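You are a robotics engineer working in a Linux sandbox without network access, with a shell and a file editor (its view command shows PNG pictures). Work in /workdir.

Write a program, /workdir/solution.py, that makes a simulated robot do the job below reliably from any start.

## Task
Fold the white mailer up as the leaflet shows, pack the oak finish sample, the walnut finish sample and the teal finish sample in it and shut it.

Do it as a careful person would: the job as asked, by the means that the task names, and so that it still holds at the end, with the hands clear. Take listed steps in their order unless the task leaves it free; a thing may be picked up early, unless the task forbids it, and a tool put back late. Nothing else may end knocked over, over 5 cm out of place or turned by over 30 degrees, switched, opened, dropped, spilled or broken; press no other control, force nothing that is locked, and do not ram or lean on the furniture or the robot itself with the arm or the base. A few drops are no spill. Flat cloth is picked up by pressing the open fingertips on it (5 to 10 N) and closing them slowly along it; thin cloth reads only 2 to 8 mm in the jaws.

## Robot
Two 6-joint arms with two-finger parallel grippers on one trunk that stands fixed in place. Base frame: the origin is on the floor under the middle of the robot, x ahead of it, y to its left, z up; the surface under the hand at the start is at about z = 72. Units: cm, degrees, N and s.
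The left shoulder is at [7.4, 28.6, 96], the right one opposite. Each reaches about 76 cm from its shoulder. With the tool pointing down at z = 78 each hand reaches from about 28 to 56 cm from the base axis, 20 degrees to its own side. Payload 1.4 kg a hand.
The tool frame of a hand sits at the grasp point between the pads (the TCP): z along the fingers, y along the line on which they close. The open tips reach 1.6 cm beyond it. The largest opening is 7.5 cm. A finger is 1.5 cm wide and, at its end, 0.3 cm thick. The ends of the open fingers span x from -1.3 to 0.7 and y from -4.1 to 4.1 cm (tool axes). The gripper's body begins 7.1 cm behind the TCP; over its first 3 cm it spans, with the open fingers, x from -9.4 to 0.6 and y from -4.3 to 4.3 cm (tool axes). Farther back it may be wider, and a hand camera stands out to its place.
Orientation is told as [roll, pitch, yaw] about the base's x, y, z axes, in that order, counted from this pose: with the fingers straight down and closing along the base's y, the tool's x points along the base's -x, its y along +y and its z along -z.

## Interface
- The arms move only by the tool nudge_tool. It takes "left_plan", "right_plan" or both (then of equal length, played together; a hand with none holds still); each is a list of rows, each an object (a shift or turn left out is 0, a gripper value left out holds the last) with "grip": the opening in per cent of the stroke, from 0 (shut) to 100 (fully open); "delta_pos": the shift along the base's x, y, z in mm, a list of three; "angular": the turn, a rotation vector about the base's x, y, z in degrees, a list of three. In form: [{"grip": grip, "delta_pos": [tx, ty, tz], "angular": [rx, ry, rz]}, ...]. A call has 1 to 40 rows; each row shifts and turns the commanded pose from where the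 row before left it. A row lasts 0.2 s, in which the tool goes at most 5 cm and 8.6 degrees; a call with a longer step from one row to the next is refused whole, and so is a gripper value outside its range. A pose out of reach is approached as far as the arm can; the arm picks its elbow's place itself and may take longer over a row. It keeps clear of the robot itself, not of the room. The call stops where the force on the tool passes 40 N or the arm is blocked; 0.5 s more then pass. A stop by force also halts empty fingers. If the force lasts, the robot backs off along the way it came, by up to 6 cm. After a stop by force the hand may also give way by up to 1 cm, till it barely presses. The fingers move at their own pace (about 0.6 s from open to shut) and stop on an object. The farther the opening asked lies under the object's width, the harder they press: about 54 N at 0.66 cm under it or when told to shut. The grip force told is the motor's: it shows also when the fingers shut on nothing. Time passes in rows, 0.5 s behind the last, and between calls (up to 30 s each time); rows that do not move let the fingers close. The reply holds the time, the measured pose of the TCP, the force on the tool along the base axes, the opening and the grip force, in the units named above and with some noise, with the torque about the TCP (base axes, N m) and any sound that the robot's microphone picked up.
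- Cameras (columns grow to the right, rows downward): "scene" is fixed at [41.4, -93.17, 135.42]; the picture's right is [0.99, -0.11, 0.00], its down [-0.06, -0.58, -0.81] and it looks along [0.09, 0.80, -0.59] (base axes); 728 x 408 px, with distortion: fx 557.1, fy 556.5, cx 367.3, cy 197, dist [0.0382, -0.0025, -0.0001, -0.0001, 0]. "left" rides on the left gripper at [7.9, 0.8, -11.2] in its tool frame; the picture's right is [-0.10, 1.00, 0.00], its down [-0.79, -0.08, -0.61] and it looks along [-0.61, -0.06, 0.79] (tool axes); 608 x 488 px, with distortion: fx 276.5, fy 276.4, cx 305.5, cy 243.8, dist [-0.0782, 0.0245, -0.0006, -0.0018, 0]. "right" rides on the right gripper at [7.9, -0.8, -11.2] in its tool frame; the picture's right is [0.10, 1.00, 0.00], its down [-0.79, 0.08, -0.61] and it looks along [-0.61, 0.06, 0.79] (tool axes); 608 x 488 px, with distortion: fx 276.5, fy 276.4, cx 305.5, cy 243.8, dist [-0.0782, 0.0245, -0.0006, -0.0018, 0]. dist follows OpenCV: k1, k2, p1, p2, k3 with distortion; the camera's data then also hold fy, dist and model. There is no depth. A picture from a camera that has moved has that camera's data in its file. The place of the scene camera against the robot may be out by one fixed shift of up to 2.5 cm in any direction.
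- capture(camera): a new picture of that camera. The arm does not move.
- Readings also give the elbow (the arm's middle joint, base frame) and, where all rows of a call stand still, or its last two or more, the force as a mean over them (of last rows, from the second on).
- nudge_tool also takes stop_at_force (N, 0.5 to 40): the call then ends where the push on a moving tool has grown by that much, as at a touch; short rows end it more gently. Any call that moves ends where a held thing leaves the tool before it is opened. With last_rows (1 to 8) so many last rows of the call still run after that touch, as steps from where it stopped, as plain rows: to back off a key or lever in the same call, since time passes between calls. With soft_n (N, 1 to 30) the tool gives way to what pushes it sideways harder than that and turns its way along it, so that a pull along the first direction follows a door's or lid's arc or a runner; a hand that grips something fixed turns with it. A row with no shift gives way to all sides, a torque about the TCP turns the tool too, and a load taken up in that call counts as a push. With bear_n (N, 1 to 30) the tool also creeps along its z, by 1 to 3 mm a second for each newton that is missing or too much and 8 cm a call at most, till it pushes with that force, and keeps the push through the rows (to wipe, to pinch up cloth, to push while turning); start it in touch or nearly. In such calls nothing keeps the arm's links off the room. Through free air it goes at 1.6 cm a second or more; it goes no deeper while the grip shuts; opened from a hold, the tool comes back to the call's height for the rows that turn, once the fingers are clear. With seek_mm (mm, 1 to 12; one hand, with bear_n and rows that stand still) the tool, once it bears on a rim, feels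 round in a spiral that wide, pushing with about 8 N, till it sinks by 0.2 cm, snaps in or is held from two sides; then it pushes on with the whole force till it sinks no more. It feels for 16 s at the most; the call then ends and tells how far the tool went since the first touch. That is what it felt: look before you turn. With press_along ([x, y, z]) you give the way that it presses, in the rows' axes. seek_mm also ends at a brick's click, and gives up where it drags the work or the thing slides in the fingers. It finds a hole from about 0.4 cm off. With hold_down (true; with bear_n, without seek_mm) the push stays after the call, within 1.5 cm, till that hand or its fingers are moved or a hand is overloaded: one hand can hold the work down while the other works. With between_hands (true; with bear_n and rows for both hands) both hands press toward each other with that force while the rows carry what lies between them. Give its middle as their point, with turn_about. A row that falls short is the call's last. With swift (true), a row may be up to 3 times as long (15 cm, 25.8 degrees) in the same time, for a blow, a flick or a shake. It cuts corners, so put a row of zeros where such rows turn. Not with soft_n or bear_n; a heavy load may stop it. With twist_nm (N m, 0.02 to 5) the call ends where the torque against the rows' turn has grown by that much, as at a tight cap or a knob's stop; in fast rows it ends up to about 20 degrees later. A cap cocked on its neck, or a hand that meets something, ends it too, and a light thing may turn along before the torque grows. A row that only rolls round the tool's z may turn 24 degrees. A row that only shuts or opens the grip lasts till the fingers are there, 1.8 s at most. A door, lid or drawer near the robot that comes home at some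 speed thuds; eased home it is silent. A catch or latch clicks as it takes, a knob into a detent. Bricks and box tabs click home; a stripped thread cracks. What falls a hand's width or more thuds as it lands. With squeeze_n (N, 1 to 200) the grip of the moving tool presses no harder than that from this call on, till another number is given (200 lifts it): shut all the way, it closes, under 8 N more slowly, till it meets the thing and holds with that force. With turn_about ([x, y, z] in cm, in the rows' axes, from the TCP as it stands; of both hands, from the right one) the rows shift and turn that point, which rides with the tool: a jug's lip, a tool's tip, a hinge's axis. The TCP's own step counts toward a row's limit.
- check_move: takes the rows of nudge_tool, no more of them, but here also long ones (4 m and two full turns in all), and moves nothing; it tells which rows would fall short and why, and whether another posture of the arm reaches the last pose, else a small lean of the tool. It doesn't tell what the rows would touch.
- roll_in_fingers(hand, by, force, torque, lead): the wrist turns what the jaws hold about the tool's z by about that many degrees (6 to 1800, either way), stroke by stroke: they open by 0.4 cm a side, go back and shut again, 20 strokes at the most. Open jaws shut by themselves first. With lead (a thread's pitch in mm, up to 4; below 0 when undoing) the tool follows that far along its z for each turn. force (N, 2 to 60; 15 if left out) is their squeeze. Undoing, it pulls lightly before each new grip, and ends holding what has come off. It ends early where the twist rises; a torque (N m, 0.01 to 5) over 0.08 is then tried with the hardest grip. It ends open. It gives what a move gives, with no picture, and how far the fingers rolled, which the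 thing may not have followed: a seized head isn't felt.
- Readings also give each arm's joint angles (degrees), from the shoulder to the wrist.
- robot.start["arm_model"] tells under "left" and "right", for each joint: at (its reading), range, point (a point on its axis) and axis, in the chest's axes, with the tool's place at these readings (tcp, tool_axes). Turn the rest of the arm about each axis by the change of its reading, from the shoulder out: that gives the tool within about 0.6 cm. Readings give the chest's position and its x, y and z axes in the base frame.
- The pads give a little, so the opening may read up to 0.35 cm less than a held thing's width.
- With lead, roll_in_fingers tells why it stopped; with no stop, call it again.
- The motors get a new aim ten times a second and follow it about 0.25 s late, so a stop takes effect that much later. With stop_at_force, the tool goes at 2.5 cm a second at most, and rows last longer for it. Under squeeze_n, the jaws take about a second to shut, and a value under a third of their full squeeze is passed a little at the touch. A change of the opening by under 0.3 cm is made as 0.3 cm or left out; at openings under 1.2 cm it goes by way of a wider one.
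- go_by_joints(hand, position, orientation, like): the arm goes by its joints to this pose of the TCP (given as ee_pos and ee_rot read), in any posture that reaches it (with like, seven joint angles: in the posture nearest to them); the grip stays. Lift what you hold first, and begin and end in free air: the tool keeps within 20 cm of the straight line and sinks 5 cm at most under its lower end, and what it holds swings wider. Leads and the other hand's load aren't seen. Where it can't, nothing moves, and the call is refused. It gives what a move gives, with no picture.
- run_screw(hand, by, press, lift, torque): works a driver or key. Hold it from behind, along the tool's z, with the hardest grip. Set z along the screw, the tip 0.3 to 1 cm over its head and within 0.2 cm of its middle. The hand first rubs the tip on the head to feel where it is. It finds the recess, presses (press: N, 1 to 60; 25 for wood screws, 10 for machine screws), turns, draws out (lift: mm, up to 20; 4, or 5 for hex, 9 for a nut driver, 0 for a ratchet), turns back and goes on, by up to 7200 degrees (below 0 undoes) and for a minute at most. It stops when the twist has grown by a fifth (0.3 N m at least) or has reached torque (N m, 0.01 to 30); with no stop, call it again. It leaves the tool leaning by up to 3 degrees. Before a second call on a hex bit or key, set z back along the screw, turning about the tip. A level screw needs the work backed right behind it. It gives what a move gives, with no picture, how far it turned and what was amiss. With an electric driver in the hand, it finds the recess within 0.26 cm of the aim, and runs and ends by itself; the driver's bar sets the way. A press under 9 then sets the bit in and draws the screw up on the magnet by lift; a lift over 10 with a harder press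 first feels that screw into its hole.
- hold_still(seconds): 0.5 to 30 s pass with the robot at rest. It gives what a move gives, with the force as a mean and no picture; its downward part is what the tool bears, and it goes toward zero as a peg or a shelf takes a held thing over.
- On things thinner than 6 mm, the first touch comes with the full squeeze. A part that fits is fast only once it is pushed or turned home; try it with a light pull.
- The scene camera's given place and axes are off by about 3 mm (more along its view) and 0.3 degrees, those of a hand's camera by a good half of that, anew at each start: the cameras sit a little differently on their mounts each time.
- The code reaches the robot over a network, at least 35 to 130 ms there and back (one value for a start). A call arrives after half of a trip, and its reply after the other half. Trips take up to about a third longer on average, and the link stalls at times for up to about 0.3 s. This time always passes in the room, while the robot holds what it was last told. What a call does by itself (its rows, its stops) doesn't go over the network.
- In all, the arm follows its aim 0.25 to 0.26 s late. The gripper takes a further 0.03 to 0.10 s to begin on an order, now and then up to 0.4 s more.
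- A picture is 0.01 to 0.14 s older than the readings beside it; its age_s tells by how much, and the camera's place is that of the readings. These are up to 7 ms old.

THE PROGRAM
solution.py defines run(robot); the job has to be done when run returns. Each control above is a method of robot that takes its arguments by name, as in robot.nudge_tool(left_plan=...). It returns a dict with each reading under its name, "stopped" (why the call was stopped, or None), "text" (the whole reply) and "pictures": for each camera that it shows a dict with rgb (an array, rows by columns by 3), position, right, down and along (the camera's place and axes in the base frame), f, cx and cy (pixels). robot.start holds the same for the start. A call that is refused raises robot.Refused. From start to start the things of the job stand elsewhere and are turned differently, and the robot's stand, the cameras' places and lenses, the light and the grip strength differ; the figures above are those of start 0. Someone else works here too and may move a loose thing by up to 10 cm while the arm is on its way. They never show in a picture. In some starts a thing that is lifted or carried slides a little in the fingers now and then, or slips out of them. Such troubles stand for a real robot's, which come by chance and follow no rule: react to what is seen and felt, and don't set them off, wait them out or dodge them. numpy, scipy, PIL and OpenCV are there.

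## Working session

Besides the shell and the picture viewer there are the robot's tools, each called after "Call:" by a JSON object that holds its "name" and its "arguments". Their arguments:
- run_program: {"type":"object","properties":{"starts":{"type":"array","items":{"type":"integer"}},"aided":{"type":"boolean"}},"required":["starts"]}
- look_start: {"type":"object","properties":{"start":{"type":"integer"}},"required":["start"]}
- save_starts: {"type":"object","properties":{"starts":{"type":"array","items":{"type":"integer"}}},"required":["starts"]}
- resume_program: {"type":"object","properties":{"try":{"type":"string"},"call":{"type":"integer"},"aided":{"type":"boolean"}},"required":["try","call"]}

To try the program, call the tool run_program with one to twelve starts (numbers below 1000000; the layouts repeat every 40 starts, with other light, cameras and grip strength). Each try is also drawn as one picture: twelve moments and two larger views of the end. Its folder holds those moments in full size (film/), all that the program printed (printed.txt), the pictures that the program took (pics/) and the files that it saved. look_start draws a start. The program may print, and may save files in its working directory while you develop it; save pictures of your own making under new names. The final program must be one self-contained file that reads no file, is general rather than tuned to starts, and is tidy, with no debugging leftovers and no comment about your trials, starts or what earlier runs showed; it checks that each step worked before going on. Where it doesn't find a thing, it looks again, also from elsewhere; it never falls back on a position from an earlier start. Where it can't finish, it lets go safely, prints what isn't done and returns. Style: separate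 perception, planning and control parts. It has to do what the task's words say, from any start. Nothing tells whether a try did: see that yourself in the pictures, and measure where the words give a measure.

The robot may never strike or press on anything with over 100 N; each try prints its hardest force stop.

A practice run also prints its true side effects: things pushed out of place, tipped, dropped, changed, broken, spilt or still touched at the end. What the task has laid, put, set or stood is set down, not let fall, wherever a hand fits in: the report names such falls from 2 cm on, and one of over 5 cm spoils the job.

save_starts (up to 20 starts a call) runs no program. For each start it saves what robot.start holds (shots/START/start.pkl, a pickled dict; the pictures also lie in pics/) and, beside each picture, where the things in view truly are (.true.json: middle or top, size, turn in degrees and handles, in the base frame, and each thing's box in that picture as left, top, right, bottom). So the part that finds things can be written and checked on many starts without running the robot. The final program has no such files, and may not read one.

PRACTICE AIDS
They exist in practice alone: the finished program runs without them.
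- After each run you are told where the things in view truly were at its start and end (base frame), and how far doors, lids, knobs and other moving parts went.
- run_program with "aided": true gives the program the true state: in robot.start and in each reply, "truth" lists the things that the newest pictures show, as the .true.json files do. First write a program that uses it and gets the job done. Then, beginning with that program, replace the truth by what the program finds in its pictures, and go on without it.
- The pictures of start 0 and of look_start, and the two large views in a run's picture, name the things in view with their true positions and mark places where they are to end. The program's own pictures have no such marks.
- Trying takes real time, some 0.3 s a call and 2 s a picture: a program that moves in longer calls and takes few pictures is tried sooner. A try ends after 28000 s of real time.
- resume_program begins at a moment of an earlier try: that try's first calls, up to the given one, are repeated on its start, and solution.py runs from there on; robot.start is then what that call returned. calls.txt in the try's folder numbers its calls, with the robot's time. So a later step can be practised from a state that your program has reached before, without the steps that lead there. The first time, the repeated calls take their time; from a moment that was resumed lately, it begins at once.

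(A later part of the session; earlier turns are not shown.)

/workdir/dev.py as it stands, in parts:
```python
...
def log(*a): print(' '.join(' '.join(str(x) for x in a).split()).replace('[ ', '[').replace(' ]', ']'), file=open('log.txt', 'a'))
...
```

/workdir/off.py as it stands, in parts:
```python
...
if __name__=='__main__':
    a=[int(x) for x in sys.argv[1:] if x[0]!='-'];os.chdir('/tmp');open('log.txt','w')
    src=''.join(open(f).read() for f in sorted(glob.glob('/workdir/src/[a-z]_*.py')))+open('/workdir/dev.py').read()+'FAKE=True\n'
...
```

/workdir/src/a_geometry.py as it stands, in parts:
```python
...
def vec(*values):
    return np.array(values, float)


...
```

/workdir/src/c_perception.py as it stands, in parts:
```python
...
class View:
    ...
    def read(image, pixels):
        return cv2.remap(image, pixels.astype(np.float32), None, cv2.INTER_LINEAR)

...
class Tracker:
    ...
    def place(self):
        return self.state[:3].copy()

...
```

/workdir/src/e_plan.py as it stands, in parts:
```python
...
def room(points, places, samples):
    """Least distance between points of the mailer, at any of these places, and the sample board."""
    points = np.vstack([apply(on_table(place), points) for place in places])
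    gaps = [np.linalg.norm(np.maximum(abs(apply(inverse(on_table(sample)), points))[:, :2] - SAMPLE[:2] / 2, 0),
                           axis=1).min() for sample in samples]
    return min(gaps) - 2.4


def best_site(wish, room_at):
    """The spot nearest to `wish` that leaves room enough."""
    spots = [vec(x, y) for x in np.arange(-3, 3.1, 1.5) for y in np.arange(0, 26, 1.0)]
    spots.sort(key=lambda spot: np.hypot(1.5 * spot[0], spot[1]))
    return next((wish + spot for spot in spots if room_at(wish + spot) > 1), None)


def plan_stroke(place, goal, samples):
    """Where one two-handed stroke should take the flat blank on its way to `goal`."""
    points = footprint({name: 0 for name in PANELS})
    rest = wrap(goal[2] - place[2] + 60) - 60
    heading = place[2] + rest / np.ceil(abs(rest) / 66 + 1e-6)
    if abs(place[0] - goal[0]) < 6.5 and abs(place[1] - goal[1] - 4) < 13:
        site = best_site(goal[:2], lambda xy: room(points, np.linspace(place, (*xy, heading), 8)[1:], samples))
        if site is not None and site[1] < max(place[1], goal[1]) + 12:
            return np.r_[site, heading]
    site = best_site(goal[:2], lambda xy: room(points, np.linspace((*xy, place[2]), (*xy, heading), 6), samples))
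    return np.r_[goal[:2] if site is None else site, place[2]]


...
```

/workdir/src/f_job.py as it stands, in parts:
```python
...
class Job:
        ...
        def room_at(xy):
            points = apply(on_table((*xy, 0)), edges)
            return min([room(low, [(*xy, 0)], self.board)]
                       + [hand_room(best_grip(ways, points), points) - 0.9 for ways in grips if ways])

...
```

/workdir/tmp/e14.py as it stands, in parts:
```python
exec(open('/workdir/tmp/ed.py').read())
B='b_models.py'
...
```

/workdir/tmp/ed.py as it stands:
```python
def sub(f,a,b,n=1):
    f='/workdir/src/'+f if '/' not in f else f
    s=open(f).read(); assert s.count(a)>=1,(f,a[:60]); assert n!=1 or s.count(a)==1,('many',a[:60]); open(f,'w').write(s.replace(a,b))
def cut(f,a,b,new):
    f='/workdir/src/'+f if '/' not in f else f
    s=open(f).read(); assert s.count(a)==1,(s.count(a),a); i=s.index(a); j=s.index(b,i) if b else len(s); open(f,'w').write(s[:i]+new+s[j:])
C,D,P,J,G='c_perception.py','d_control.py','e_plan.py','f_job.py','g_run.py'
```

```bash
cd /workdir && cat src/c_perception.py
```

```text
# ---------------------------------------------------------------- perception

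class View:
    """A picture without lens distortion, with maps of what tells card from plywood."""

    def __init__(self, picture):
        self.focal = vec(picture["f"], picture.get("fy", picture["f"]))
        self.centre = vec(picture["cx"], picture["cy"])
        lens = np.array([[self.focal[0], 0, self.centre[0]], [0, self.focal[1], self.centre[1]], Z])
        self.rgb = cv2.undistort(np.asarray(picture["rgb"]), lens, np.array(picture.get("dist", np.zeros(5)), float))
        axes = np.c_[picture["right"], picture["down"], picture["along"]]
        self.read_pose = pose(Rotation.from_matrix(axes).as_matrix(), picture["position"])
        self.log = np.log(cv2.GaussianBlur(self.rgb.astype(np.float32), (0, 0), 0.6) + 8)
        self.blue = self.log[..., 2] - self.log[..., 0]
        self.light = np.ascontiguousarray(self.log[..., 1])
        bright = np.percentile(self.light, 90)
        dark = cv2.morphologyEx((self.light < bright - 1.3).astype(np.uint8), cv2.MORPH_OPEN, np.ones((7, 7)))
        self.clear = 1 - cv2.dilate(dark, np.ones((7, 7))).astype(np.float32)
        self.wood = np.percentile(self.blue[self.light > bright - 0.55], 25)
        self.card = np.clip((self.blue - self.wood - 0.05) / 0.07, 0, 1)

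    def hide(self, points):
        """Leaves out what a convex body, given in the camera's frame, covers."""
        ahead = points[points[:, 2] > 1]
        if len(ahead) > 2:
            hull = cv2.convexHull(np.round(self.pixels(ahead)).astype(np.int32))
            cv2.fillConvexPoly(self.clear, hull, 0)
            cv2.polylines(self.clear, [hull], True, 0, 9)

    def pixels(self, points):
        return points[..., :2] / np.maximum(points[..., 2:], 0.1) * self.focal + self.centre

    def rays(self, pixels):
        return np.c_[(pixels - self.centre) / self.focal, np.ones(len(pixels))]

    @staticmethod
    def read(image, pixels):
        return cv2.remap(image, pixels.astype(np.float32), None, cv2.INTER_LINEAR)

    def profiles(self, image, pixels, normals, radius):
        """Values of a map on a line through each pixel, averaged a little sideways."""
        line = pixels[:, None] + np.arange(-radius, radius + 1)[:, None] * normals[:, None]
        side = (normals[:, ::-1] * (1, -1))[:, None]
        return sum(self.read(image, line + k * side) for k in (-1.5, 0, 1.5)) / 3

    def card_ends(self, rim, radius):
        """How surely the card ends at each step along the normals of a predicted rim."""
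        blue, light, card, clear = (self.profiles(image, rim.pixels, rim.normals, radius + 4)
                                    for image in (self.blue, self.light, self.card, self.clear))

        def at(values, k):
            return values[:, 4 + k:values.shape[1] - 4 + k]

        warmer = sum(w * (at(blue, -k) - at(blue, k)) for k, w in ((1, 0.4), (2, 0.35), (3, 0.25)))
        darker = at(light, -1) - at(light, 1)
        step = np.where(rim.cut[:, None], darker, abs(darker)) * np.clip(warmer / 0.04, 0, 1)
        clear = at(clear, 0) > 0.99
        return np.maximum(warmer + 0.3 * step, 0), np.maximum(at(card, -2), at(card, -4)) * clear, clear[:, radius]


def sample_name(colour):
    """The sample that has this colour (logarithmic, against its white label), if any."""
    red, green, blue = colour
    if max(red, green) - min(red, blue) > 0.25:
        return "teal" if green > red + 0.2 else "walnut" if green < -0.75 else "oak"
    return None


def sample_at(view, top):
    pixels = view.pixels(apply(top, block(np.linspace(-2.8, 2.8, 29), np.linspace(-2, 2, 21), [0])))[None]
    colours = view.read(view.log, pixels)[0]
    return sample_name(np.median(colours, axis=0) - np.percentile(colours, 93, axis=0))


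def find_samples(view, plane, span):
    """The samples whose tops lie in a plane (its pose in the camera's frame), within `span` of
    its origin. They are found by their white labels and told apart by their colours."""
    def disc(size):
        return cv2.getStructuringElement(cv2.MORPH_ELLIPSE, (size, size))

    def colours(centre, axes, alongs, acrosses):
        spots = centre + np.array([(a, b) for a in alongs for b in acrosses]) @ axes
        return view.read(view.log, view.pixels(apply(plane, np.c_[spots, np.zeros(len(spots))]))[None])[0]

    scale = 8
    grid = np.arange(-span, span, 1 / scale)
    spots = np.stack(np.meshgrid(grid, grid, [0]), -1)[:, :, 0]
    white = view.read(view.log, view.pixels(apply(plane, spots))).min(2)
    white = cv2.morphologyEx(white, cv2.MORPH_CLOSE, disc(7))
    excess = cv2.morphologyEx(white, cv2.MORPH_TOPHAT, disc(23))
    _, patches, stats, _ = cv2.connectedComponentsWithStats((excess > 0.36).astype(np.uint8))
    found = {}
    for i in np.flatnonzero(abs(stats[:, 4] / scale ** 2 - 11) < 6):
        patch = patches == i
        points = spots[patch & (white > np.percentile(white[patch], 75) - 0.33)][:, :2]
        centre = points.mean(0)
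        variances, axes = np.linalg.eigh(np.cov(points.T))
        axes = axes.T[::-1]
        if (abs(np.sqrt(12 * variances[::-1]) - LABEL) > (0.75, 0.5)).any():
            continue
        alongs = np.linspace(-3.2, 3.2, 9)
        own = np.median(colours(centre, axes, (-3.4, -3.1, 3.1, 3.4), (-0.5, 0, 0.5)), axis=0)
        unlike = [abs(colours(centre, axes, alongs, k * vec(1.9, 2.4, 2.9, 3.3)) - own).mean() for k in (1, -1)]
        name = sample_name(own - np.percentile(colours(centre, axes, alongs / 1.5, (-0.5, 0, 0.5)), 85, axis=0))
        if name and min(unlike) < 0.15:
            centre = centre + axes[1] * LABEL_OFFSET * np.sign(unlike[1] - unlike[0])
            found[name] = np.r_[centre, np.degrees(np.arctan2(axes[0, 1], axes[0, 0]))]
    return found


Rim = namedtuple("Rim", "panels points pixels normals cut")


def cast(poses, rays):
    """Depth at which each camera ray meets the mailer, and whether that spot is white."""
    depth, white = np.full(len(rays), np.inf), np.zeros(len(rays), bool)
    for panel, T in zip(PANELS.values(), poses):
        normals = panel.normals @ T[:3, :3].T
        slope = rays @ normals.T + 1e-9
        reach = (panel.offsets + normals @ T[:3, 3]) / slope
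        entry = np.where(slope < 0, reach, -np.inf)
        near = entry.max(1)
        hit = (near < np.where(slope > 0, reach, np.inf).min(1)) & (near > 0) & (near < depth)
        depth[hit], white[hit] = near[hit], panel.white[entry[hit].argmax(1)]
    return depth, white


def placed(poses, panels, points):
    return np.einsum("nij,nj->ni", poses[panels, :3, :3], points) + poses[panels, :3, 3]


def predict_rim(view, poses):
    """Points at which white card should border on a cut edge or on what lies behind.
    `poses` are the panels' in the camera's frame; the normals point away from the white."""
    rim = np.vstack([panel.rim for panel in PANELS.values()])
    panels = np.concatenate([[i] * len(panel.rim) for i, panel in enumerate(PANELS.values())])
    points = placed(poses, panels, rim[:, :3])
    pixels = view.pixels(points)
    along = view.pixels(placed(poses, panels, rim[:, :3] + 0.7 * rim[:, 3:])) - pixels
    spacing = np.linalg.norm(along, axis=1)
    keep = (points[:, 2] > 4) & (spacing > 1.5) & (abs(pixels - view.centre) < view.centre - 8).all(1)
    panels, rim, points, pixels = panels[keep], rim[keep], points[keep], pixels[keep]
    normals = (along[keep] / spacing[keep, None])[:, ::-1] * (1, -1)
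    offsets = vec(-2.5, -0.4, 0.4, 1.8)[:, None, None]
    hit, white = (a.reshape(4, -1) for a in cast(poses, view.rays((pixels + offsets * normals).reshape(-1, 2))))
    flip = white[2]
    border = np.where(flip, white[3] & ~white[1] & ~white[0], white[0] & white[1] & ~white[3])
    keep = border & (np.minimum(hit[1], hit[2]) > points[:, 2] - 0.35)
    cut = np.isfinite(np.where(flip, hit[0], hit[3]))
    normals[flip] *= -1
    eye, spots = inverse(poses[0])[:3, 3], apply(inverse(poses[0]), points)
    behind = eye + (spots - eye) * (eye[2] / np.maximum(eye[2] - spots[:, 2], 1e-3))[:, None]
    foot = (spots[:, 2] < 0.4) & (poses[panels, :3, 2] @ poses[0, :3, 2] < 0.5)
    keep &= cut | ((np.linalg.norm(behind, axis=1) < 45) & ~foot)
    return Rim(panels[keep], rim[keep, :3], pixels[keep], normals[keep], cut[keep])


def rim_support(view, rim, tolerance):
    """For each rim point: 1 if the picture shows it, -1 if not, 0 if it is hidden."""
    if not len(rim.pixels):
        return np.zeros(0)
    drop, card, clear = view.card_ends(rim, tolerance)
    return np.where((drop * card).max(1) > 0.055, 1, -1) * clear


class Tracker:
    """Keeps the mailer's place and crease angles and both arms' errors, as a Kalman
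    filter fed by fits of the mailer's model to the hand cameras' pictures."""

    SCATTER = vec(0.08, 0.08, 0.08, 0.15, 0.15, 0.15, 0.05, 0.3, 0.3)   # of camera and base, per picture
    SLOT = {LEFT: np.arange(3, 21), RIGHT: np.arange(21, 39)}

    def __init__(self, start):
        chest = np.array(start["chest position"], float)
        self.arms = {s: Arm(start["arm_model"][name], chest) for s, name in NAME.items()}
        self.mounts = {s: inverse(self.arms[s].tool) @ View(start["pictures"][name]).read_pose
                       for s, name in NAME.items()}
        self.state = np.r_[40, 12, 0, Arm.ERROR, Arm.ERROR]
        self.covariance = np.diag(np.r_[0, 0, 0, Arm.SPREAD, Arm.SPREAD] ** 2)
        self.angles = dict.fromkeys(PANELS, 0.0)

    @property
    def place(self):
        return self.state[:3].copy()

    def error(self, s):
        return self.state[self.SLOT[s]]

    def expect(self, place, shift, turn):
        """The mailer should now be at `place`, give or take so much."""
        self.state[:3] = place
        self.covariance[:3, :3] += np.diag(vec(shift, shift, turn) ** 2)

    def joints_of(self, s, view, near):
        """Joint angles at a picture, with the sag under the arm's weight."""
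        joints = self.arms[s].solve(view.read_pose @ inverse(self.mounts[s]), near)
        return joints + self.arms[s].sag(joints)

    def camera(self, s, joints, error):
        return self.arms[s].true_tool(joints, error) @ self.mounts[s] @ small_move(error[12:])

    def search(self, view, camera, angles, shift, turn):
        """Likely places of the mailer within `shift` and `turn` of where it is thought to be."""
        poses = np.array(list(panel_poses(angles).values()))
        eye = inverse(on_table(self.place)) @ camera
        aloft = pose(rot(X, 180), (8, 0, 45))
        if max(angles.values()) > 15:
            aloft = eye.copy()
            ahead = unit(vec(2, 0, 4) - eye[:3, 3])
            across = unit(np.cross(ahead, eye[:3, 1] + 0.01))
            aloft[:3, :3] = np.c_[-across, np.cross(across, ahead), ahead]
        seen = inverse(aloft) @ poses
        rim = predict_rim(view, seen)
        depth = placed(seen, rim.panels, rim.points)[:, 2:]
        step = rim.normals * view.focal / depth
        outer = view.rays(rim.pixels + step)
        free = np.flatnonzero(np.isinf(cast(seen, outer)[0]))[::2]
        probes = np.vstack([apply(aloft, (rays * depth)[free]) for rays in (view.rays(rim.pixels - step), outer)])
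        card = cv2.GaussianBlur((2 * view.card - 1) * view.clear, (0, 0), 3)
        grid = np.arange(-shift, shift + 0.1, max(1, shift / 16))
        shifts = np.stack(np.meshgrid(grid, grid, [0]), -1).reshape(-1, 3)
        found, back = [], inverse(camera)
        for heading in self.place[2] + np.arange(-turn, turn + 0.1, max(4, turn / 30)):
            points = apply(back @ on_table((*self.place[:2], heading)), probes)
            values = view.read(card, view.pixels(points + (shifts @ back[:3, :3].T)[:, None]))
            inside, outside = np.split(values, 2, axis=1)
            scores = np.minimum(inside, -outside).sum(1) + 0.25 * (inside - outside).sum(1)
            found.append((scores.max(), np.r_[self.place[:2] + shifts[scores.argmax(), :2], heading]))
        return [place for _, place in sorted(found, key=lambda entry: -entry[0])]

    def scan(self, view, base, angles, name, choices):
        """The angle of one crease that the picture bears out best."""
        scores = [rim_support(view, predict_rim(view, base @ np.array(list(
            panel_poses({**angles, name: choice}).values()))), 3).sum() for choice in choices]
        return float(choices[np.argmax(np.convolve(np.pad(scores, 1, "edge"), (1, 3, 1), "valid"))])

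    def fit(self, s, view, joints, place, angles, loose):
        """Fits the model to a picture, beginning at `place` and `angles`; `loose` gives the
        spread of the creases that may be off. Returns None if too little is in view."""
        own, count = np.r_[0:3, self.SLOT[s]], len(self.state)
        prior = np.r_[self.state, np.zeros(9), [angles[name] for name in loose]]
        covariance = np.diag(np.r_[np.zeros(count), self.SCATTER, list(loose.values())] ** 2)
        covariance[:count, :count] = self.covariance
        information = np.linalg.inv(covariance)
        active = np.r_[own, count:len(prior)]

        def base_at(v):
            camera = self.camera(s, joints, v[self.SLOT[s]]) @ small_move(v[count:count + 6])
            return inverse(camera) @ on_table(v) @ small_move(np.r_[0, 0, v[count + 6:count + 9], 0])

        def folds_at(v):
            return np.array(list(panel_poses({**angles, **dict(zip(loose, v[count + 9:]))}).values()))

        value, spread = np.r_[place, prior[3:]], covariance
        for shrink in (1, 0.6, 0.35, 0.2, 0.1, 0.05):
            base, folds = base_at(value), folds_at(value)
            rim = predict_rim(view, base @ folds)
            if len(rim.pixels) < 12:
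                return None
            J = np.zeros((len(rim.pixels), len(prior)))
            for i in active:
                nudged = value + 0.01 * (np.arange(len(prior)) == i)
                poses = base_at(nudged) @ folds if i < count + 9 else base @ folds_at(nudged)
                J[:, i] = ((view.pixels(placed(poses, rim.panels, rim.points)) - rim.pixels) * rim.normals).sum(1) * 100
            doubt = np.clip(np.sqrt(((J @ covariance) * J).sum(1)), 0, 22) * shrink
            radius = int(2 * doubt.max() + 5)
            drop, card, clear = view.card_ends(rim, radius)
            strength = np.minimum(drop, 0.2) * card * (drop >= np.roll(drop, 1, 1)) * (drop > np.roll(drop, -1, 1))
            strength[:, [0, -1]] = 0
            noise = np.hypot(0.7, 0.06 * view.focal[0] / placed(base @ folds, rim.panels, rim.points)[:, 2])
            step, rows = np.zeros(len(prior)), np.arange(len(J))
            for narrow in (1, 0.8, 0.6, 0.45):
                width = np.hypot(1.5 * noise, 1.5 * narrow * doubt)
                off = np.arange(-radius, radius + 1) - (J @ step)[:, None]
                pick = np.clip((strength * np.exp(-0.5 * (off / width[:, None]) ** 2)).argmax(1), 1, 2 * radius - 1)
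                before, peak, after = (drop[rows, pick + k] for k in (-1, 0, 1))
                miss = pick - radius + np.clip(0.5 * (before - after) / np.minimum(before - 2 * peak + after, -1e-6), -1, 1)
                weight = (strength[rows, pick] > 0.05) * clear / (1 + ((miss - J @ step) / width) ** 2) ** 2
                weight /= (2 * noise) ** 2 + (0.7 * narrow * doubt) ** 2
                spread = np.linalg.inv(information + J.T @ (J * weight[:, None]))
                step = spread @ (J.T @ (weight * miss) + information @ (prior - value))
            value = value + step
        rim = predict_rim(view, base_at(value) @ folds_at(value))
        support = rim_support(view, rim, 1)
        return Fit(value[:count], spread[:count, :count], {**angles, **dict(zip(loose, value[count + 9:]))},
                   rim, support, base_at(value))

    def accept(self, fit):
        self.state, self.covariance, self.angles = fit[:3]


class Fit(namedtuple("Fit", "state covariance angles rim support base")):
    def share(self, *names):
        """How much of the predicted rim (of these panels) the picture shows."""
        chosen = [i for i, name in enumerate(PANELS) if name in names or not names]
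        support = self.support[np.isin(self.rim.panels, chosen)]
        return (support > 0).sum() / (abs(support).sum() + 2)

    @property
    def score(self):
        return self.support.sum()
```

```bash
cd /workdir && python - <<'E'
exec(open('tmp/ed.py').read())
sub(P,'''    """The spot nearest to `wish` that leaves room enough."""
    spots = [vec(x, y) for x in np.arange(-3, 3.1, 1.5) for y in np.arange(0, 26, 1.0)]
    spots.sort(key=lambda spot: np.hypot(1.5 * spot[0], spot[1]))
    return next((wish + spot for spot in spots if room_at(wish + spot) > 1), None)
''','''    """The spot nearest to `wish` that leaves room enough, else the one that leaves most."""
    spots = [vec(x, y) for x in np.arange(-3, 3.1, 1.5) for y in np.arange(0, 26, 1.0)]
    spots.sort(key=lambda spot: np.hypot(1.5 * spot[0], spot[1]))
    rooms = []
    for spot in spots:
        rooms.append(room_at(wish + spot))
        if rooms[-1] > 1:
            return wish + spot
    return wish + spots[np.argmax(rooms - 0.05 * np.linalg.norm(spots, axis=1))]
''')
sub(P,'''        site = best_site(goal[:2], lambda xy: room(points, np.linspace(place, (*xy, heading), 8)[1:], samples))
        if site is not None and site[1] < max(place[1], goal[1]) + 12:
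            return np.r_[site, heading]
    site = best_site(goal[:2], lambda xy: room(points, np.linspace((*xy, place[2]), (*xy, heading), 6), samples))
    return np.r_[goal[:2] if site is None else site, place[2]]
''','''        site = best_site(goal[:2], room_on_the_way)
        if room_on_the_way(site) > 1 and site[1] < max(place[1], goal[1]) + 12:
            return np.r_[site, heading]
    site = best_site(goal[:2], lambda xy: room(points, np.linspace((*xy, place[2]), (*xy, heading), 6), samples))
    return np.r_[site, place[2]]
''')
sub(P,'''    if abs(place[0] - goal[0]) < 6.5 and''','''
    def room_on_the_way(xy):
        return room(points, np.linspace(place, (*xy, heading), 8)[1:], samples)

    if abs(place[0] - goal[0]) < 6.5 and''')
s=open('off.py').read()
s=s.replace("os.chdir('/tmp');open('log.txt','w')","os.makedirs('/tmp/off%d'%a[0],exist_ok=True);os.chdir('/tmp/off%d'%a[0]);open('log.txt','w')")
open('off.py','w').write(s)
E
cat > offs.sh <<'E'
#!/bin/bash
cd /workdir
export OMP_NUM_THREADS=1 OPENBLAS_NUM_THREADS=1
printf '%s\n' "$@" | xargs -P2 -I{} sh -c 'python off.py {} > /tmp/o{}.txt 2>&1'
for s in "$@"; do echo "--- $s"; grep -v "arms [12]\.[0-9]" /tmp/o$s.txt | cut -c1-170 | tail -12; grep -A6 "TROUBLE\|Traceback" /tmp/off$s/log.txt | cut -c1-160 | head -8; done
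E
chmod +x offs.sh; time ./offs.sh 3 20 26 38
```

```text
--- 3
   fold_ear:1347 lean6 
   close_in:1633 lean3 
The mailer is folded, packed and shut.
time 547
--- 20
   stroke:1115 lean3 
   lift_edge:1188 lean3 
   lift_edge:1190 lean3 
!! carry:1314 plat 1.4 cam l[ -6  18 138  27  65 -97] [40. 15. 80.]
   nudge_bac:1393 lean3 
   nudge_bac:1397 lean3 
   fold_ear:1347 lean15 
!! straddle:1295 plat 1.1 cam l[ 18  21 164 -57 104  11] [40. 14.  0.]
!! let_go:1325 plat 0.8 cam l[ 22  -6 170 -36 108  14] [40. 14.  0.]
!! crease_li:1710 plat 0.9 cam l[  3  19 114   8  52  52] r[ 61  46 127 -49  87 -86] [40. 14.  0.]
The mailer is folded, packed and shut.
time 551
--- 26
!! hold_fron:1274 low -12.4 cam l[ -18   72  122   -5   66 -110] [36. 29.  0.]
!! carry:1314 low -12.4 cam l[ -18   72  120   -2   66 -109] [36. 29.  0.]
!! hold_fron:1279 low -12.4 cam l[ -18   72  121   -4   66 -110] [36. 29.  0.]
   hold_fron:1281 lean6 
   fold_ears:1364 lean6 
!! square_wa:1375 low -12.4 cam l[ -18   72  122   -5   66 -110] [36. 29.  0.]
   nudge_bac:1393 lean12 
   nudge_bac:1394 lean9 
   nudge_bac:1396 lean6 
   nudge_bac:1397 lean12 
   square_wa:1379 lean6 
time 289
!! TROUBLE a pose is out of reach
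== 8 RECOVER call 99
211#100 let_go:1323 R[-0.1 -25.6 5.4]l42e[-0.1 -0.1 2.3]
212#101 let_go:1324 R[-0.1 -25.6 5.4]l42e[-0.1 -0.1 2.3] o3.0
213#102 let_go:1325 R[-0.1 -28.9 10.6]l42e[-0. -0. 2.3] o3.0
215#103 withdraw:1032 R[-5. -28.9 19.4]l42e[-0. -0. 2.4] o3.0
217#104 withdraw:1034 R[-7. -12. 21.9]l17e[0. 0. 2.9] o7.5
--
--- 38
   stroke:1106 lean6 
   stroke:1107 lean6 
   stroke:1115 lean6 
   stroke:1107 lean3 
   stroke:1115 lean3 
   lift_edge:1188 lean3 
   lift_edge:1190 lean3 
!! carry:1314 plat 1.4 cam l[ -4  17 139  26  65 -94] [40. 15. 80.]
   nudge_bac:1393 lean3 
   fold_ear:1347 lean9 
The mailer is folded, packed and shut.
time 566
real	2m0.261s
user	3m29.009s
sys	0m0.427s
```

```bash
cd /workdir && python build.py rec=3
```

```text
(no output)
```

Call:
{"name": "run_program", "arguments": {"starts": [43,76,49,51,60,68,45,53,41,52,65,40], "aided": true}}

```text
start 43: the program ran to its end; ended at 851 s after 445 calls; force stops 0; side effects: none; picture: runs/089_start43/film.png
truly, at the start (base frame, cm): white mailer middle [46.6, 13.2, 72.1], turned -79.0 degrees; oak finish sample middle [43.0, -28.7, 74.2], turned -65.0 degrees; white mailer inside top [47.0, 13.3, 72.3], turned -79.0 degrees; walnut finish sample middle [51.2, -24.9, 74.2], turned -65.0 degrees; teal finish sample middle [59.4, -21.2, 74.2], turned -65.0 degrees; white shop rag middle [20.0, -67.0, 90.3], its own corners [[12.8, -74.1, 90.1], [13.4, -74.2, 90.3], [13.5, -73.9, 90.4], [13.1, -73.4, 90.6]], 27% lying open; white mailer front wall middle [37.9, 11.5, 72.1], turned to 0.0 degrees (shut 90.0, open 0.0); white mailer left front ear middle [35.7, 23.3, 72.1], turned to -0.0 degrees (shut 90.0, open 0.0); white mailer right front ear middle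 [40.4, -0.3, 72.1], turned to -0.0 degrees (shut 90.0, open 0.0); white mailer left outer wall middle [44.1, 26.1, 72.1], turned to -0.0 degrees (shut 90.0, open 0.0); white mailer right outer wall middle [49.2, 0.4, 72.1], turned to -0.0 degrees (shut 90.0, open 0.0); lipping strip middle [45.0, -70.0, 90.9], turned 90.0 degrees; white mailer left wall top middle [43.4, 29.6, 72.1], turned to 0.0 degrees (shut 90.0, open 0.0); white mailer right wall top middle [49.9, -3.2, 72.1], turned to 0.0 degrees (shut 90.0, open 0.0); white mailer back wall middle [55.4, 14.9, 72.1], turned to -0.0 degrees (shut 90.0, open 0.0); white mailer left inner wall middle [42.7, 33.0, 72.1], turned to 0.0 degrees (shut 90.0, open 0.0)
truly, at the end (base frame, cm): white mailer middle [42.8, 7.7, 72.1], turned -90.0 degrees; oak finish sample middle [43.2, 6.7, 73.1], turned 0.0 degrees; walnut finish sample middle [43.2, 6.6, 74.7], turned 0.0 degrees; white mailer tuck flap middle [36.4, 7.7, 84.3], turned to 45.3 degrees (shut 90.0, open 0.0); white mailer left lid wing middle [42.4, 16.4, 79.8], turned to 91.0 degrees (shut 90.0, open 0.0); white mailer right lid wing middle [42.5, -0.8, 79.8], turned to 95.0 degrees (shut 90.0, open 0.0); white mailer left wall top middle [42.8, 17.2, 78.7], turned to 88.2 degrees (shut 90.0, open 0.0); white mailer right wall top middle [42.9, -1.8, 78.7], turned to 80.9 degrees (shut 90.0, open 0.0); white mailer lid middle [43.8, 7.7, 81.8], turned to 54.5 degrees (shut 90.0, open 0.0); white mailer left outer wall middle [42.8, 17.6, 75.4], turned to 89.6 degrees (shut 90.0, open 0.0); white mailer right inner wall middle [42.9, -1.4, 75.6], turned to 98.4 degrees (shut 90.0, open 0.0); white mailer right outer wall middle [42.9, -2.1, 75.4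], turned to 89.7 degrees (shut 90.0, open 0.0); white mailer front wall middle [37.2, 7.7, 75.4], turned to 91.0 degrees (shut 90.0, open 0.0); white mailer back wall middle [48.4, 7.7, 75.4], turned to 91.2 degrees (shut 90.0, open 0.0); sample board middle [51.2, -24.9, 72.7], turned -65.0 degrees
truly, parts that move: white mailer front wall turns from 90 (shut) to 0 (open) degrees: 0 at the start, -0.2 to 136.1 on the way, 91 at the end; white mailer left front ear turns from 90 (shut) to 0 (open) degrees: -0 at the start, -3 to 151 on the way, 89.5 at the end; white mailer right front ear turns from 90 (shut) to 0 (open) degrees: -0 at the start, -3 to 150.5 on the way, 89.5 at the end; white mailer left outer wall turns from 90 (shut) to 0 (open) degrees: -0 at the start, -0.2 to 90.4 on the way, 89.6 at the end; white mailer right outer wall turns from 90 (shut) to 0 (open) degrees: -0 at the start, -0.2 to 90.4 on the way, 89.7 at the end; white mailer left wall top turns from 90 (shut) to 0 (open) degrees: 0 at the start, 0 to 98.3 on the way, 88.2 at the end; white mailer right wall top turns from 90 (shut) to 0 (open) degrees: 0 at the start, 0 to 98.1 on the way, 80.9 at the end; white mailer back wall turns from 90 (shut) to 0 (open) degrees: -0 at the start, -0 to 154.9 on the way, 91.2 at the end
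Stopped, as the lid stands at 55 degrees. Not done: shut the lid.

start 76: the program ran to its end; ended at 853 s after 428 calls; force stops 0; side effects: none; picture: runs/089_start76/film.png
truly, at the start (base frame, cm): white mailer middle [41.2, 7.9, 72.1], turned -76.0 degrees; oak finish sample middle [62.5, -22.9, 74.2], turned 111.0 degrees; white mailer inside top [41.6, 8.0, 72.3], turned -76.0 degrees; walnut finish sample middle [54.1, -26.1, 74.2], turned 111.0 degrees; teal finish sample middle [45.7, -29.3, 74.2], turned 111.0 degrees; white mailer front wall middle [32.6, 5.7, 72.1], turned to -0.0 degrees (shut 90.0, open 0.0); white mailer left front ear middle [29.8, 17.4, 72.1], turned to -0.0 degrees (shut 90.0, open 0.0); white mailer left outer wall middle [38.1, 20.6, 72.1], turned to -0.0 degrees (shut 90.0, open 0.0); white mailer left wall top middle [37.2, 24.1, 72.1], turned to 0.0 degrees (shut 90.0, open 0.0); white mailer right front ear middle [35.7, -5.9, 72.1], turned to -0.0 degrees (shut 90.0, open 0.0); white mailer back wall middle [49.9, 10.1, 72.1], turned to -0.0 degrees (shut 90.0, open 0.0); white mailer left inner wall middle [36.3, 27.5, 72.1], turned to 0.0 degrees (shut 90.0, open 0.0); white mailer left back ear middle [46.8, 21.7, 72.1], turned to 0.0 degrees (shut 90.0, open 0.0); white mailer right outer wall middle [44.4, -4.8, 72.1], turned to -0.0 degrees (shut 90.0, open 0.0); sample board middle [54.1, -26.1, 72.7], turned 111.0 degrees; white mailer right wall top middle [45.3, -8.3, 72.1], turned to 0.0 degrees (shut 90.0, open 0.0)
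truly, at the end (base frame, cm): white mailer middle [41.4, 7.3, 72.1], turned -88.0 degrees; oak finish sample middle [41.3, 6.3, 76.3], turned -178.0 degrees; walnut finish sample middle [41.4, 6.1, 73.1], turned -178.0 degrees; teal finish sample middle [41.5, 6.3, 74.7], turned -178.0 degrees; white mailer tuck flap middle [35.0, 7.1, 84.3], turned to 44.6 degrees (shut 90.0, open 0.0); white mailer left lid wing middle [40.8, 16.0, 79.7], turned to 89.1 degrees (shut 90.0, open 0.0); white mailer right lid wing middle [41.3, -1.2, 79.8], turned to 95.6 degrees (shut 90.0, open 0.0); white mailer right wall top middle [41.7, -2.2, 78.7], turned to 81.9 degrees (shut 90.0, open 0.0); white mailer left wall top middle [41.1, 16.8, 78.7], turned to 81.6 degrees (shut 90.0, open 0.0); white mailer lid middle [42.4, 7.3, 81.7], turned to 54.8 degrees (shut 90.0, open 0.0); white mailer right inner wall middle [41.7, -1.8, 75.5], turned to 97.4 degrees (shut 90.0, open 0.0); white mailer right outer wall middle [41.8, -2.6, 75.4], turned to 89.6 degrees (shut 90.0, open 0.0); white mailer left inner wall middle [41.1, 16.4, 75.6], turned to 97.7 degrees (shut 90.0, open 0.0); white mailer left outer wall middle [41.1, 17.1, 75.4], turned to 89.6 degrees (shut 90.0, open 0.0); white mailer front wall middle [35.8, 7.1, 75.4], turned to 91.0 degrees (shut 90.0, open 0.0); white mailer back wall middle [47.0, 7.5, 75.4], turned to 91.2 degrees (shut 90.0, open 0.0)
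truly, parts that move: white mailer front wall turns from 90 (shut) to 0 (open) degrees: -0 at the start, -0.1 to 140.8 on the way, 91 at the end; white mailer left front ear turns from 90 (shut) to 0 (open) degrees: -0 at the start, -12 to 150.6 on the way, 89.5 at the end; white mailer left outer wall turns from 90 (shut) to 0 (open) degrees: -0 at the start, -0 to 90.4 on the way, 89.6 at the end; white mailer left wall top turns from 90 (shut) to 0 (open) degrees: 0 at the start, 0 to 98.4 on the way, 81.6 at the end; white mailer right front ear turns from 90 (shut) to 0 (open) degrees: -0 at the start, -12 to 150.1 on the way, 89.5 at the end; white mailer back wall turns from 90 (shut) to 0 (open) degrees: -0 at the start, -0 to 153 on the way, 91.2 at the end; white mailer left inner wall turns from 90 (shut) to 0 (open) degrees: 0 at the start, 0 to 104.2 on the way, 97.7 at the end; white mailer left back ear turns from 90 (shut) to 0 (open) degrees: 0 at the start, -47.6 to 150.5 on the way, 89.5 at the end

start 49: the program ran to its end; ended at 906 s after 468 calls; force stops 0; side effects: none; picture: runs/089_start49/film.png
truly, at the start (base frame, cm): white mailer middle [40.6, 16.3, 72.1], turned -127.0 degrees; oak finish sample middle [54.9, -17.0, 74.2], turned 99.0 degrees; white mailer inside top [40.9, 16.1, 72.3], turned -127.0 degrees; walnut finish sample middle [46.0, -18.5, 74.2], turned 99.0 degrees; teal finish sample middle [37.1, -19.9, 74.2], turned 99.0 degrees; lipping strip middle [40.0, -65.0, 90.9], turned 90.0 degrees; white mailer front wall middle [33.4, 21.6, 72.1], turned to 0.0 degrees (shut 90.0, open 0.0); white mailer right outer wall middle [32.8, 5.8, 72.1], turned to -0.0 degrees (shut 90.0, open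 0.0); white mailer right front ear middle [26.4, 11.9, 72.1], turned to -0.0 degrees (shut 90.0, open 0.0); white mailer back wall middle [47.7, 11.0, 72.1], turned to -0.0 degrees (shut 90.0, open 0.0); white mailer right wall top middle [30.6, 2.9, 72.1], turned to -0.0 degrees (shut 90.0, open 0.0); white mailer right back ear middle [40.5, 1.4, 72.1], turned to 0.0 degrees (shut 90.0, open 0.0); white mailer right inner wall middle [28.5, 0.1, 72.1], turned to 0.0 degrees (shut 90.0, open 0.0); white mailer left outer wall middle [48.4, 26.8, 72.1], turned to -0.0 degrees (shut 90.0, open 0.0); white mailer left front ear middle [40.7, 31.2, 72.1], turned to -0.0 degrees (shut 90.0, open 0.0); white mailer left back ear middle [54.8, 20.7, 72.1], turned to 0.0 degrees (shut 90.0, open 0.0)
truly, at the end (base frame, cm): white mailer middle [39.6, 7.8, 72.1], turned -89.0 degrees; oak finish sample middle [40.2, 6.7, 73.1], turned 1.0 degrees; walnut finish sample middle [40.4, 6.8, 74.7], turned 0.0 degrees; white mailer tuck flap middle [33.2, 7.7, 84.4], turned to 43.7 degrees (shut 90.0, open 0.0); white mailer left lid wing middle [39.1, 16.6, 79.8], turned to 89.0 degrees (shut 90.0, open 0.0); white mailer right lid wing middle [39.4, -0.8, 79.8], turned to 92.7 degrees (shut 90.0, open 0.0); white mailer left wall top middle [39.5, 17.3, 78.7], turned to 81.1 degrees (shut 90.0, open 0.0); white mailer right wall top middle [39.8, -1.7, 78.7], turned to 81.6 degrees (shut 90.0, open 0.0); white mailer lid middle [40.6, 7.8, 81.8], turned to 54.5 degrees (shut 90.0, open 0.0); white mailer left inner wall middle [39.5, 17.0, 75.6], turned to 98.2 degrees (shut 90.0, open 0.0); white mailer left outer wall middle [39.5, 17.7, 75.4], turned to 89.6 degrees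 (shut 90.0, open 0.0); white mailer right inner wall middle [39.7, -1.3, 75.6], turned to 97.7 degrees (shut 90.0, open 0.0); white mailer right outer wall middle [39.8, -2.0, 75.4], turned to 89.6 degrees (shut 90.0, open 0.0); white mailer front wall middle [34.0, 7.7, 75.4], turned to 91.0 degrees (shut 90.0, open 0.0); white mailer back wall middle [45.2, 7.9, 75.4], turned to 91.2 degrees (shut 90.0, open 0.0); sample board middle [46.0, -18.5, 72.7], turned 99.0 degrees
truly, parts that move: white mailer front wall turns from 90 (shut) to 0 (open) degrees: 0 at the start, -0.4 to 135.3 on the way, 91 at the end; white mailer right outer wall turns from 90 (shut) to 0 (open) degrees: -0 at the start, -0.2 to 90.4 on the way, 89.6 at the end; white mailer right front ear turns from 90 (shut) to 0 (open) degrees: -0 at the start, -1.8 to 150.2 on the way, 89.5 at the end; white mailer back wall turns from 90 (shut) to 0 (open) degrees: -0 at the start, -0 to 154.8 on the way, 91.2 at the end; white mailer right wall top turns from 90 (shut) to 0 (open) degrees: -0 at the start, -0 to 98.1 on the way, 81.6 at the end; white mailer right back ear turns from 90 (shut) to 0 (open) degrees: 0 at the start, -53.8 to 153.2 on the way, 89.5 at the end; white mailer right inner wall turns from 90 (shut) to 0 (open) degrees: 0 at the start, 0 to 105.4 on the way, 97.7 at the end; white mailer left outer wall turns from 90 (shut) to 0 (open) degrees: -0 at the start, -0.4 to 90.4 on the way, 89.6 at the end
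Stopped, as the lid stands at 55 degrees. Not done: shut the lid.

start 51: the program ran to its end; ended at 378 s after 186 calls; force stops 0; side effects: none; picture: runs/089_start51/film.png
truly, at the start (base frame, cm): white mailer middle [28.0, 16.7, 72.1], turned -123.0 degrees; oak finish sample middle [40.8, -14.6, 74.2], turned 85.0 degrees; white mailer inside top [28.3, 16.5, 72.3], turned -123.0 degrees; walnut finish sample middle [31.9, -13.8, 74.2], turned 85.0 degrees; teal finish sample middle [22.9, -13.1, 74.2], turned 85.0 degrees; sample board middle [31.9, -13.8, 72.7], turned 85.0 degrees; white mailer back wall middle [35.4, 11.8, 72.1], turned to -0.0 degrees (shut 90.0, open 0.0); white mailer left back ear middle [41.9, 21.9, 72.1], turned to 0.0 degrees (shut 90.0, open 0.0); white mailer right lid wing middle [36.6, -2.3, 72.1], turned to 0.0 degrees (shut 90.0, open 0.0); white mailer left outer wall middle [35.2, 27.6, 72.1], turned to -0.0 degrees (shut 90.0, open 0.0); white mailer right back ear middle [28.7, 1.9, 72.1], turned to 0.0 degrees (shut 90.0, open 0.0); white mailer left wall top middle [37.2, 30.6, 72.1], turned to 0.0 degrees (shut 90.0, open 0.0); white mailer lid middle [42.7, 7.0, 72.1], turned to -0.0 degrees (shut 90.0, open 0.0); white mailer left lid wing middle [48.8, 16.2, 72.1], turned to 0.0 degrees (shut 90.0, open 0.0); white mailer front wall middle [20.6, 21.6, 72.1], turned to 0.0 degrees (shut 90.0, open 0.0); white mailer left front ear middle [27.3, 31.5, 72.1], turned to -0.0 degrees (shut 90.0, open 0.0)
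truly, at the end (base frame, cm): white mailer middle [40.0, 13.5, 72.1], turned -8.0 degrees; oak finish sample middle [40.8, -14.6, 74.2], turned 85.0 degrees; white mailer inside top [40.0, 13.9, 72.3], turned -8.0 degrees; walnut finish sample middle [31.9, -13.8, 74.2], turned 85.0 degrees; teal finish sample middle [22.9, -13.1, 74.2], turned 85.0 degrees; white mailer right front ear middle [50.7, 3.2, 72.2], turned to 0.1 degrees (shut 90.0, open 0.0); white mailer left front ear middle [26.9, 6.4, 72.2], turned to 0.0 degrees (shut 90.0, open 0.0); white mailer left lid wing middle [30.5, 26.1, 82.8], turned to 0.1 degrees (shut 90.0, open 0.0); white mailer right lid wing middle [52.5, 23.1, 82.8], turned to 0.1 degrees (shut 90.0, open 0.0); white mailer left outer wall middle [27.0, 15.2, 72.2], turned to 0.4 degrees (shut 90.0, open 0.0); white mailer right outer wall middle [53.0, 11.7, 72.2], turned to 0.1 degrees (shut 90.0, open 0.0); white mailer left wall top middle [23.5, 15.7, 72.2], turned to -0.3 degrees (shut 90.0, open 0.0); white mailer right wall top middle [56.5, 11.2, 72.2], turned to -0.0 degrees (shut 90.0, open 0.0); white mailer left back ear middle [29.0, 22.1, 74.9], turned to 0.1 degrees (shut 90.0, open 0.0); white mailer left inner wall middle [20.0, 16.2, 72.2], turned to -0.4 degrees (shut 90.0, open 0.0); white mailer front wall middle [38.8, 4.7, 72.2], turned to 0.0 degrees (shut 90.0, open 0.0)
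truly, parts that move: white mailer back wall turns from 90 (shut) to 0 (open) degrees: -0 at the start, -0 to 129.9 on the way, 62.4 at the end; white mailer left back ear turns from 90 (shut) to 0 (open) degrees: 0 at the start, 0 to 0.2 on the way, 0.1 at the end; white mailer right lid wing turns from 90 (shut) to 0 (open) degrees: 0 at the start, 0 to 0.1 on the way, 0.1 at the end; white mailer left outer wall turns from 90 (shut) to 0 (open) degrees: -0 at the start, -0.5 to 0.5 on the way, 0.4 at the end; white mailer right back ear turns from 90 (shut) to 0 (open) degrees: 0 at the start, 0 to 0.1 on the way, 0.1 at the end; white mailer left wall top turns from 90 (shut) to 0 (open) degrees: 0 at the start, -1.2 to 0 on the way, -0.3 at the end; white mailer lid turns from 90 (shut) to 0 (open) degrees: -0 at the start, -0 to 0.9 on the way, 0.1 at the end; white mailer left lid wing turns from 90 (shut) to 0 (open) degrees: 0 at the start, 0 to 0.1 on the way, 0.1 at the end
Stopped, as the front wall stands at -0 degrees. Not done: fold the front and the back wall, lock the right wall, lock the left wall, fold the left wing, pack the oak sample, pack the walnut sample, pack the teal sample, fold the right wing and the tuck flap, shut the lid.

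start 60: the program ran to its end; ended at 349 s after 173 calls; force stops 0; side effects: none; picture: runs/089_start60/film.png
truly, at the start (base frame, cm): white mailer middle [48.8, 29.8, 72.1], turned -79.0 degrees; oak finish sample middle [59.1, -22.1, 74.2], turned 33.0 degrees; white mailer inside top [49.2, 29.9, 72.3], turned -79.0 degrees; walnut finish sample middle [54.2, -14.5, 74.2], turned 33.0 degrees; teal finish sample middle [49.3, -7.0, 74.2], turned 33.0 degrees; white shop rag middle [20.0, -57.0, 90.3], its own corners [[12.8, -64.1, 90.1], [13.4, -64.2, 90.3], [13.5, -63.9, 90.4], [13.1, -63.4, 90.6]], 27% lying open; lipping strip middle [45.0, -60.0, 90.9], turned 90.0 degrees; white mailer front wall middle [40.1, 28.0, 72.1], turned to 0.0 degrees (shut 90.0, open 0.0); white mailer right front ear middle [42.5, 16.3, 72.1], turned to -0.0 degrees (shut 90.0, open 0.0); white mailer right outer wall middle [51.3, 16.9, 72.1], turned to -0.0 degrees (shut 90.0, open 0.0); white mailer left front ear middle [37.8, 39.8, 72.1], turned to -0.0 degrees (shut 90.0, open 0.0); white mailer right wall top middle [52.1, 13.4, 72.1], turned to 0.0 degrees (shut 90.0, open 0.0); white mailer right inner wall middle [52.8, 10.0, 72.1], turned to 0.0 degrees (shut 90.0, open 0.0); white mailer left outer wall middle [46.2, 42.6, 72.1], turned to -0.0 degrees (shut 90.0, open 0.0); white mailer back wall middle [57.5, 31.6, 72.1], turned to -0.0 degrees (shut 90.0, open 0.0); white mailer right back ear middle [59.7, 19.8, 72.1], turned to 0.0 degrees (shut 90.0, open 0.0)
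truly, at the end (base frame, cm): white mailer middle [39.9, 16.7, 72.1], turned -12.0 degrees; oak finish sample middle [59.1, -22.1, 74.2], turned 33.0 degrees; white mailer inside top [40.0, 17.1, 72.3], turned -12.0 degrees; walnut finish sample middle [54.2, -14.5, 74.2], turned 33.0 degrees; teal finish sample middle [49.3, -7.0, 74.2], turned 33.0 degrees; white mailer left front ear middle [26.4, 10.5, 72.2], turned to 0.1 degrees (shut 90.0, open 0.0); white mailer right front ear middle [49.9, 5.7, 72.2], turned to 0.1 degrees (shut 90.0, open 0.0); white mailer left lid wing middle [31.4, 30.2, 82.6], turned to 0.1 degrees (shut 90.0, open 0.0); white mailer left outer wall middle [27.1, 19.3, 72.2], turned to 0.2 degrees (shut 90.0, open 0.0); white mailer right outer wall middle [52.7, 14.0, 72.2], turned to 0.0 degrees (shut 90.0, open 0.0); white mailer right lid wing middle [53.1, 25.7, 82.6], turned to 0.4 degrees (shut 90.0, open 0.0); white mailer left wall top middle [23.6, 20.0, 72.2], turned to 0.7 degrees (shut 90.0, open 0.0); white mailer right wall top middle [56.3, 13.3, 72.2], turned to 0.0 degrees (shut 90.0, open 0.0); white mailer left back ear middle [29.6, 26.1, 74.9], turned to 0.7 degrees (shut 90.0, open 0.0); white mailer left inner wall middle [20.1, 20.8, 72.3], turned to 0.6 degrees (shut 90.0, open 0.0); white mailer right back ear middle [53.1, 21.3, 74.9], turned to 0.1 degrees (shut 90.0, open 0.0)
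truly, parts that move: white mailer front wall turns from 90 (shut) to 0 (open) degrees: 0 at the start, -0.3 to 9.6 on the way, 0.7 at the end; white mailer right front ear turns from 90 (shut) to 0 (open) degrees: -0 at the start, -0 to 0.1 on the way, 0.1 at the end; white mailer right outer wall turns from 90 (shut) to 0 (open) degrees: -0 at the start, -0.3 to 0.9 on the way, 0 at the end; white mailer left front ear turns from 90 (shut) to 0 (open) degrees: -0 at the start, -0 to 0.1 on the way, 0.1 at the end; white mailer right wall top turns from 90 (shut) to 0 (open) degrees: 0 at the start, 0 to 0 on the way, 0 at the end; white mailer right inner wall turns from 90 (shut) to 0 (open) degrees: 0 at the start, 0 to 0 on the way, -0 at the end; white mailer left outer wall turns from 90 (shut) to 0 (open) degrees: -0 at the start, -1.3 to 0.8 on the way, 0.2 at the end; white mailer back wall turns from 90 (shut) to 0 (open) degrees: -0 at the start, -0 to 128 on the way, 60.7 at the end
Stopped, as the front wall stands at -0 degrees. Not done: fold the front and the back wall, lock the right wall, lock the left wall, fold the left wing, pack the oak sample, pack the walnut sample, pack the teal sample, fold the right wing and the tuck flap, shut the lid.

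start 68: the program ran to its end; ended at 886 s after 432 calls; force stops 0; side effects: none; picture: runs/089_start68/film.png
truly, at the start (base frame, cm): white mailer middle [35.7, 16.0, 72.1], turned -92.0 degrees; oak finish sample middle [31.5, -16.7, 74.2], turned -98.0 degrees; white mailer inside top [36.1, 15.9, 72.3], turned -92.0 degrees; walnut finish sample middle [40.4, -17.9, 74.2], turned -98.0 degrees; teal finish sample middle [49.3, -19.1, 74.2], turned -98.0 degrees; sample board middle [40.4, -17.9, 72.7], turned -98.0 degrees; white mailer right inner wall middle [35.0, -4.2, 72.1], turned to 0.0 degrees (shut 90.0, open 0.0); white mailer right front ear middle [26.5, 4.2, 72.1], turned to -0.0 degrees (shut 90.0, open 0.0); white mailer right wall top middle [35.1, -0.7, 72.1], turned to 0.0 degrees (shut 90.0, open 0.0); white mailer front wall middle [26.8, 16.2, 72.1], turned to 0.0 degrees (shut 90.0, open 0.0); white mailer right outer wall middle [35.2, 2.9, 72.1], turned to -0.0 degrees (shut 90.0, open 0.0); white mailer right back ear middle [44.0, 3.7, 72.1], turned to 0.0 degrees (shut 90.0, open 0.0); white mailer back wall middle [44.6, 15.7, 72.1], turned to -0.0 degrees (shut 90.0, open 0.0); white mailer left front ear middle [27.3, 28.2, 72.1], turned to -0.0 degrees (shut 90.0, open 0.0); white mailer right lid wing middle [53.0, 4.3, 72.1], turned to 0.0 degrees (shut 90.0, open 0.0); white mailer left outer wall middle [36.1, 29.0, 72.1], turned to -0.0 degrees (shut 90.0, open 0.0)
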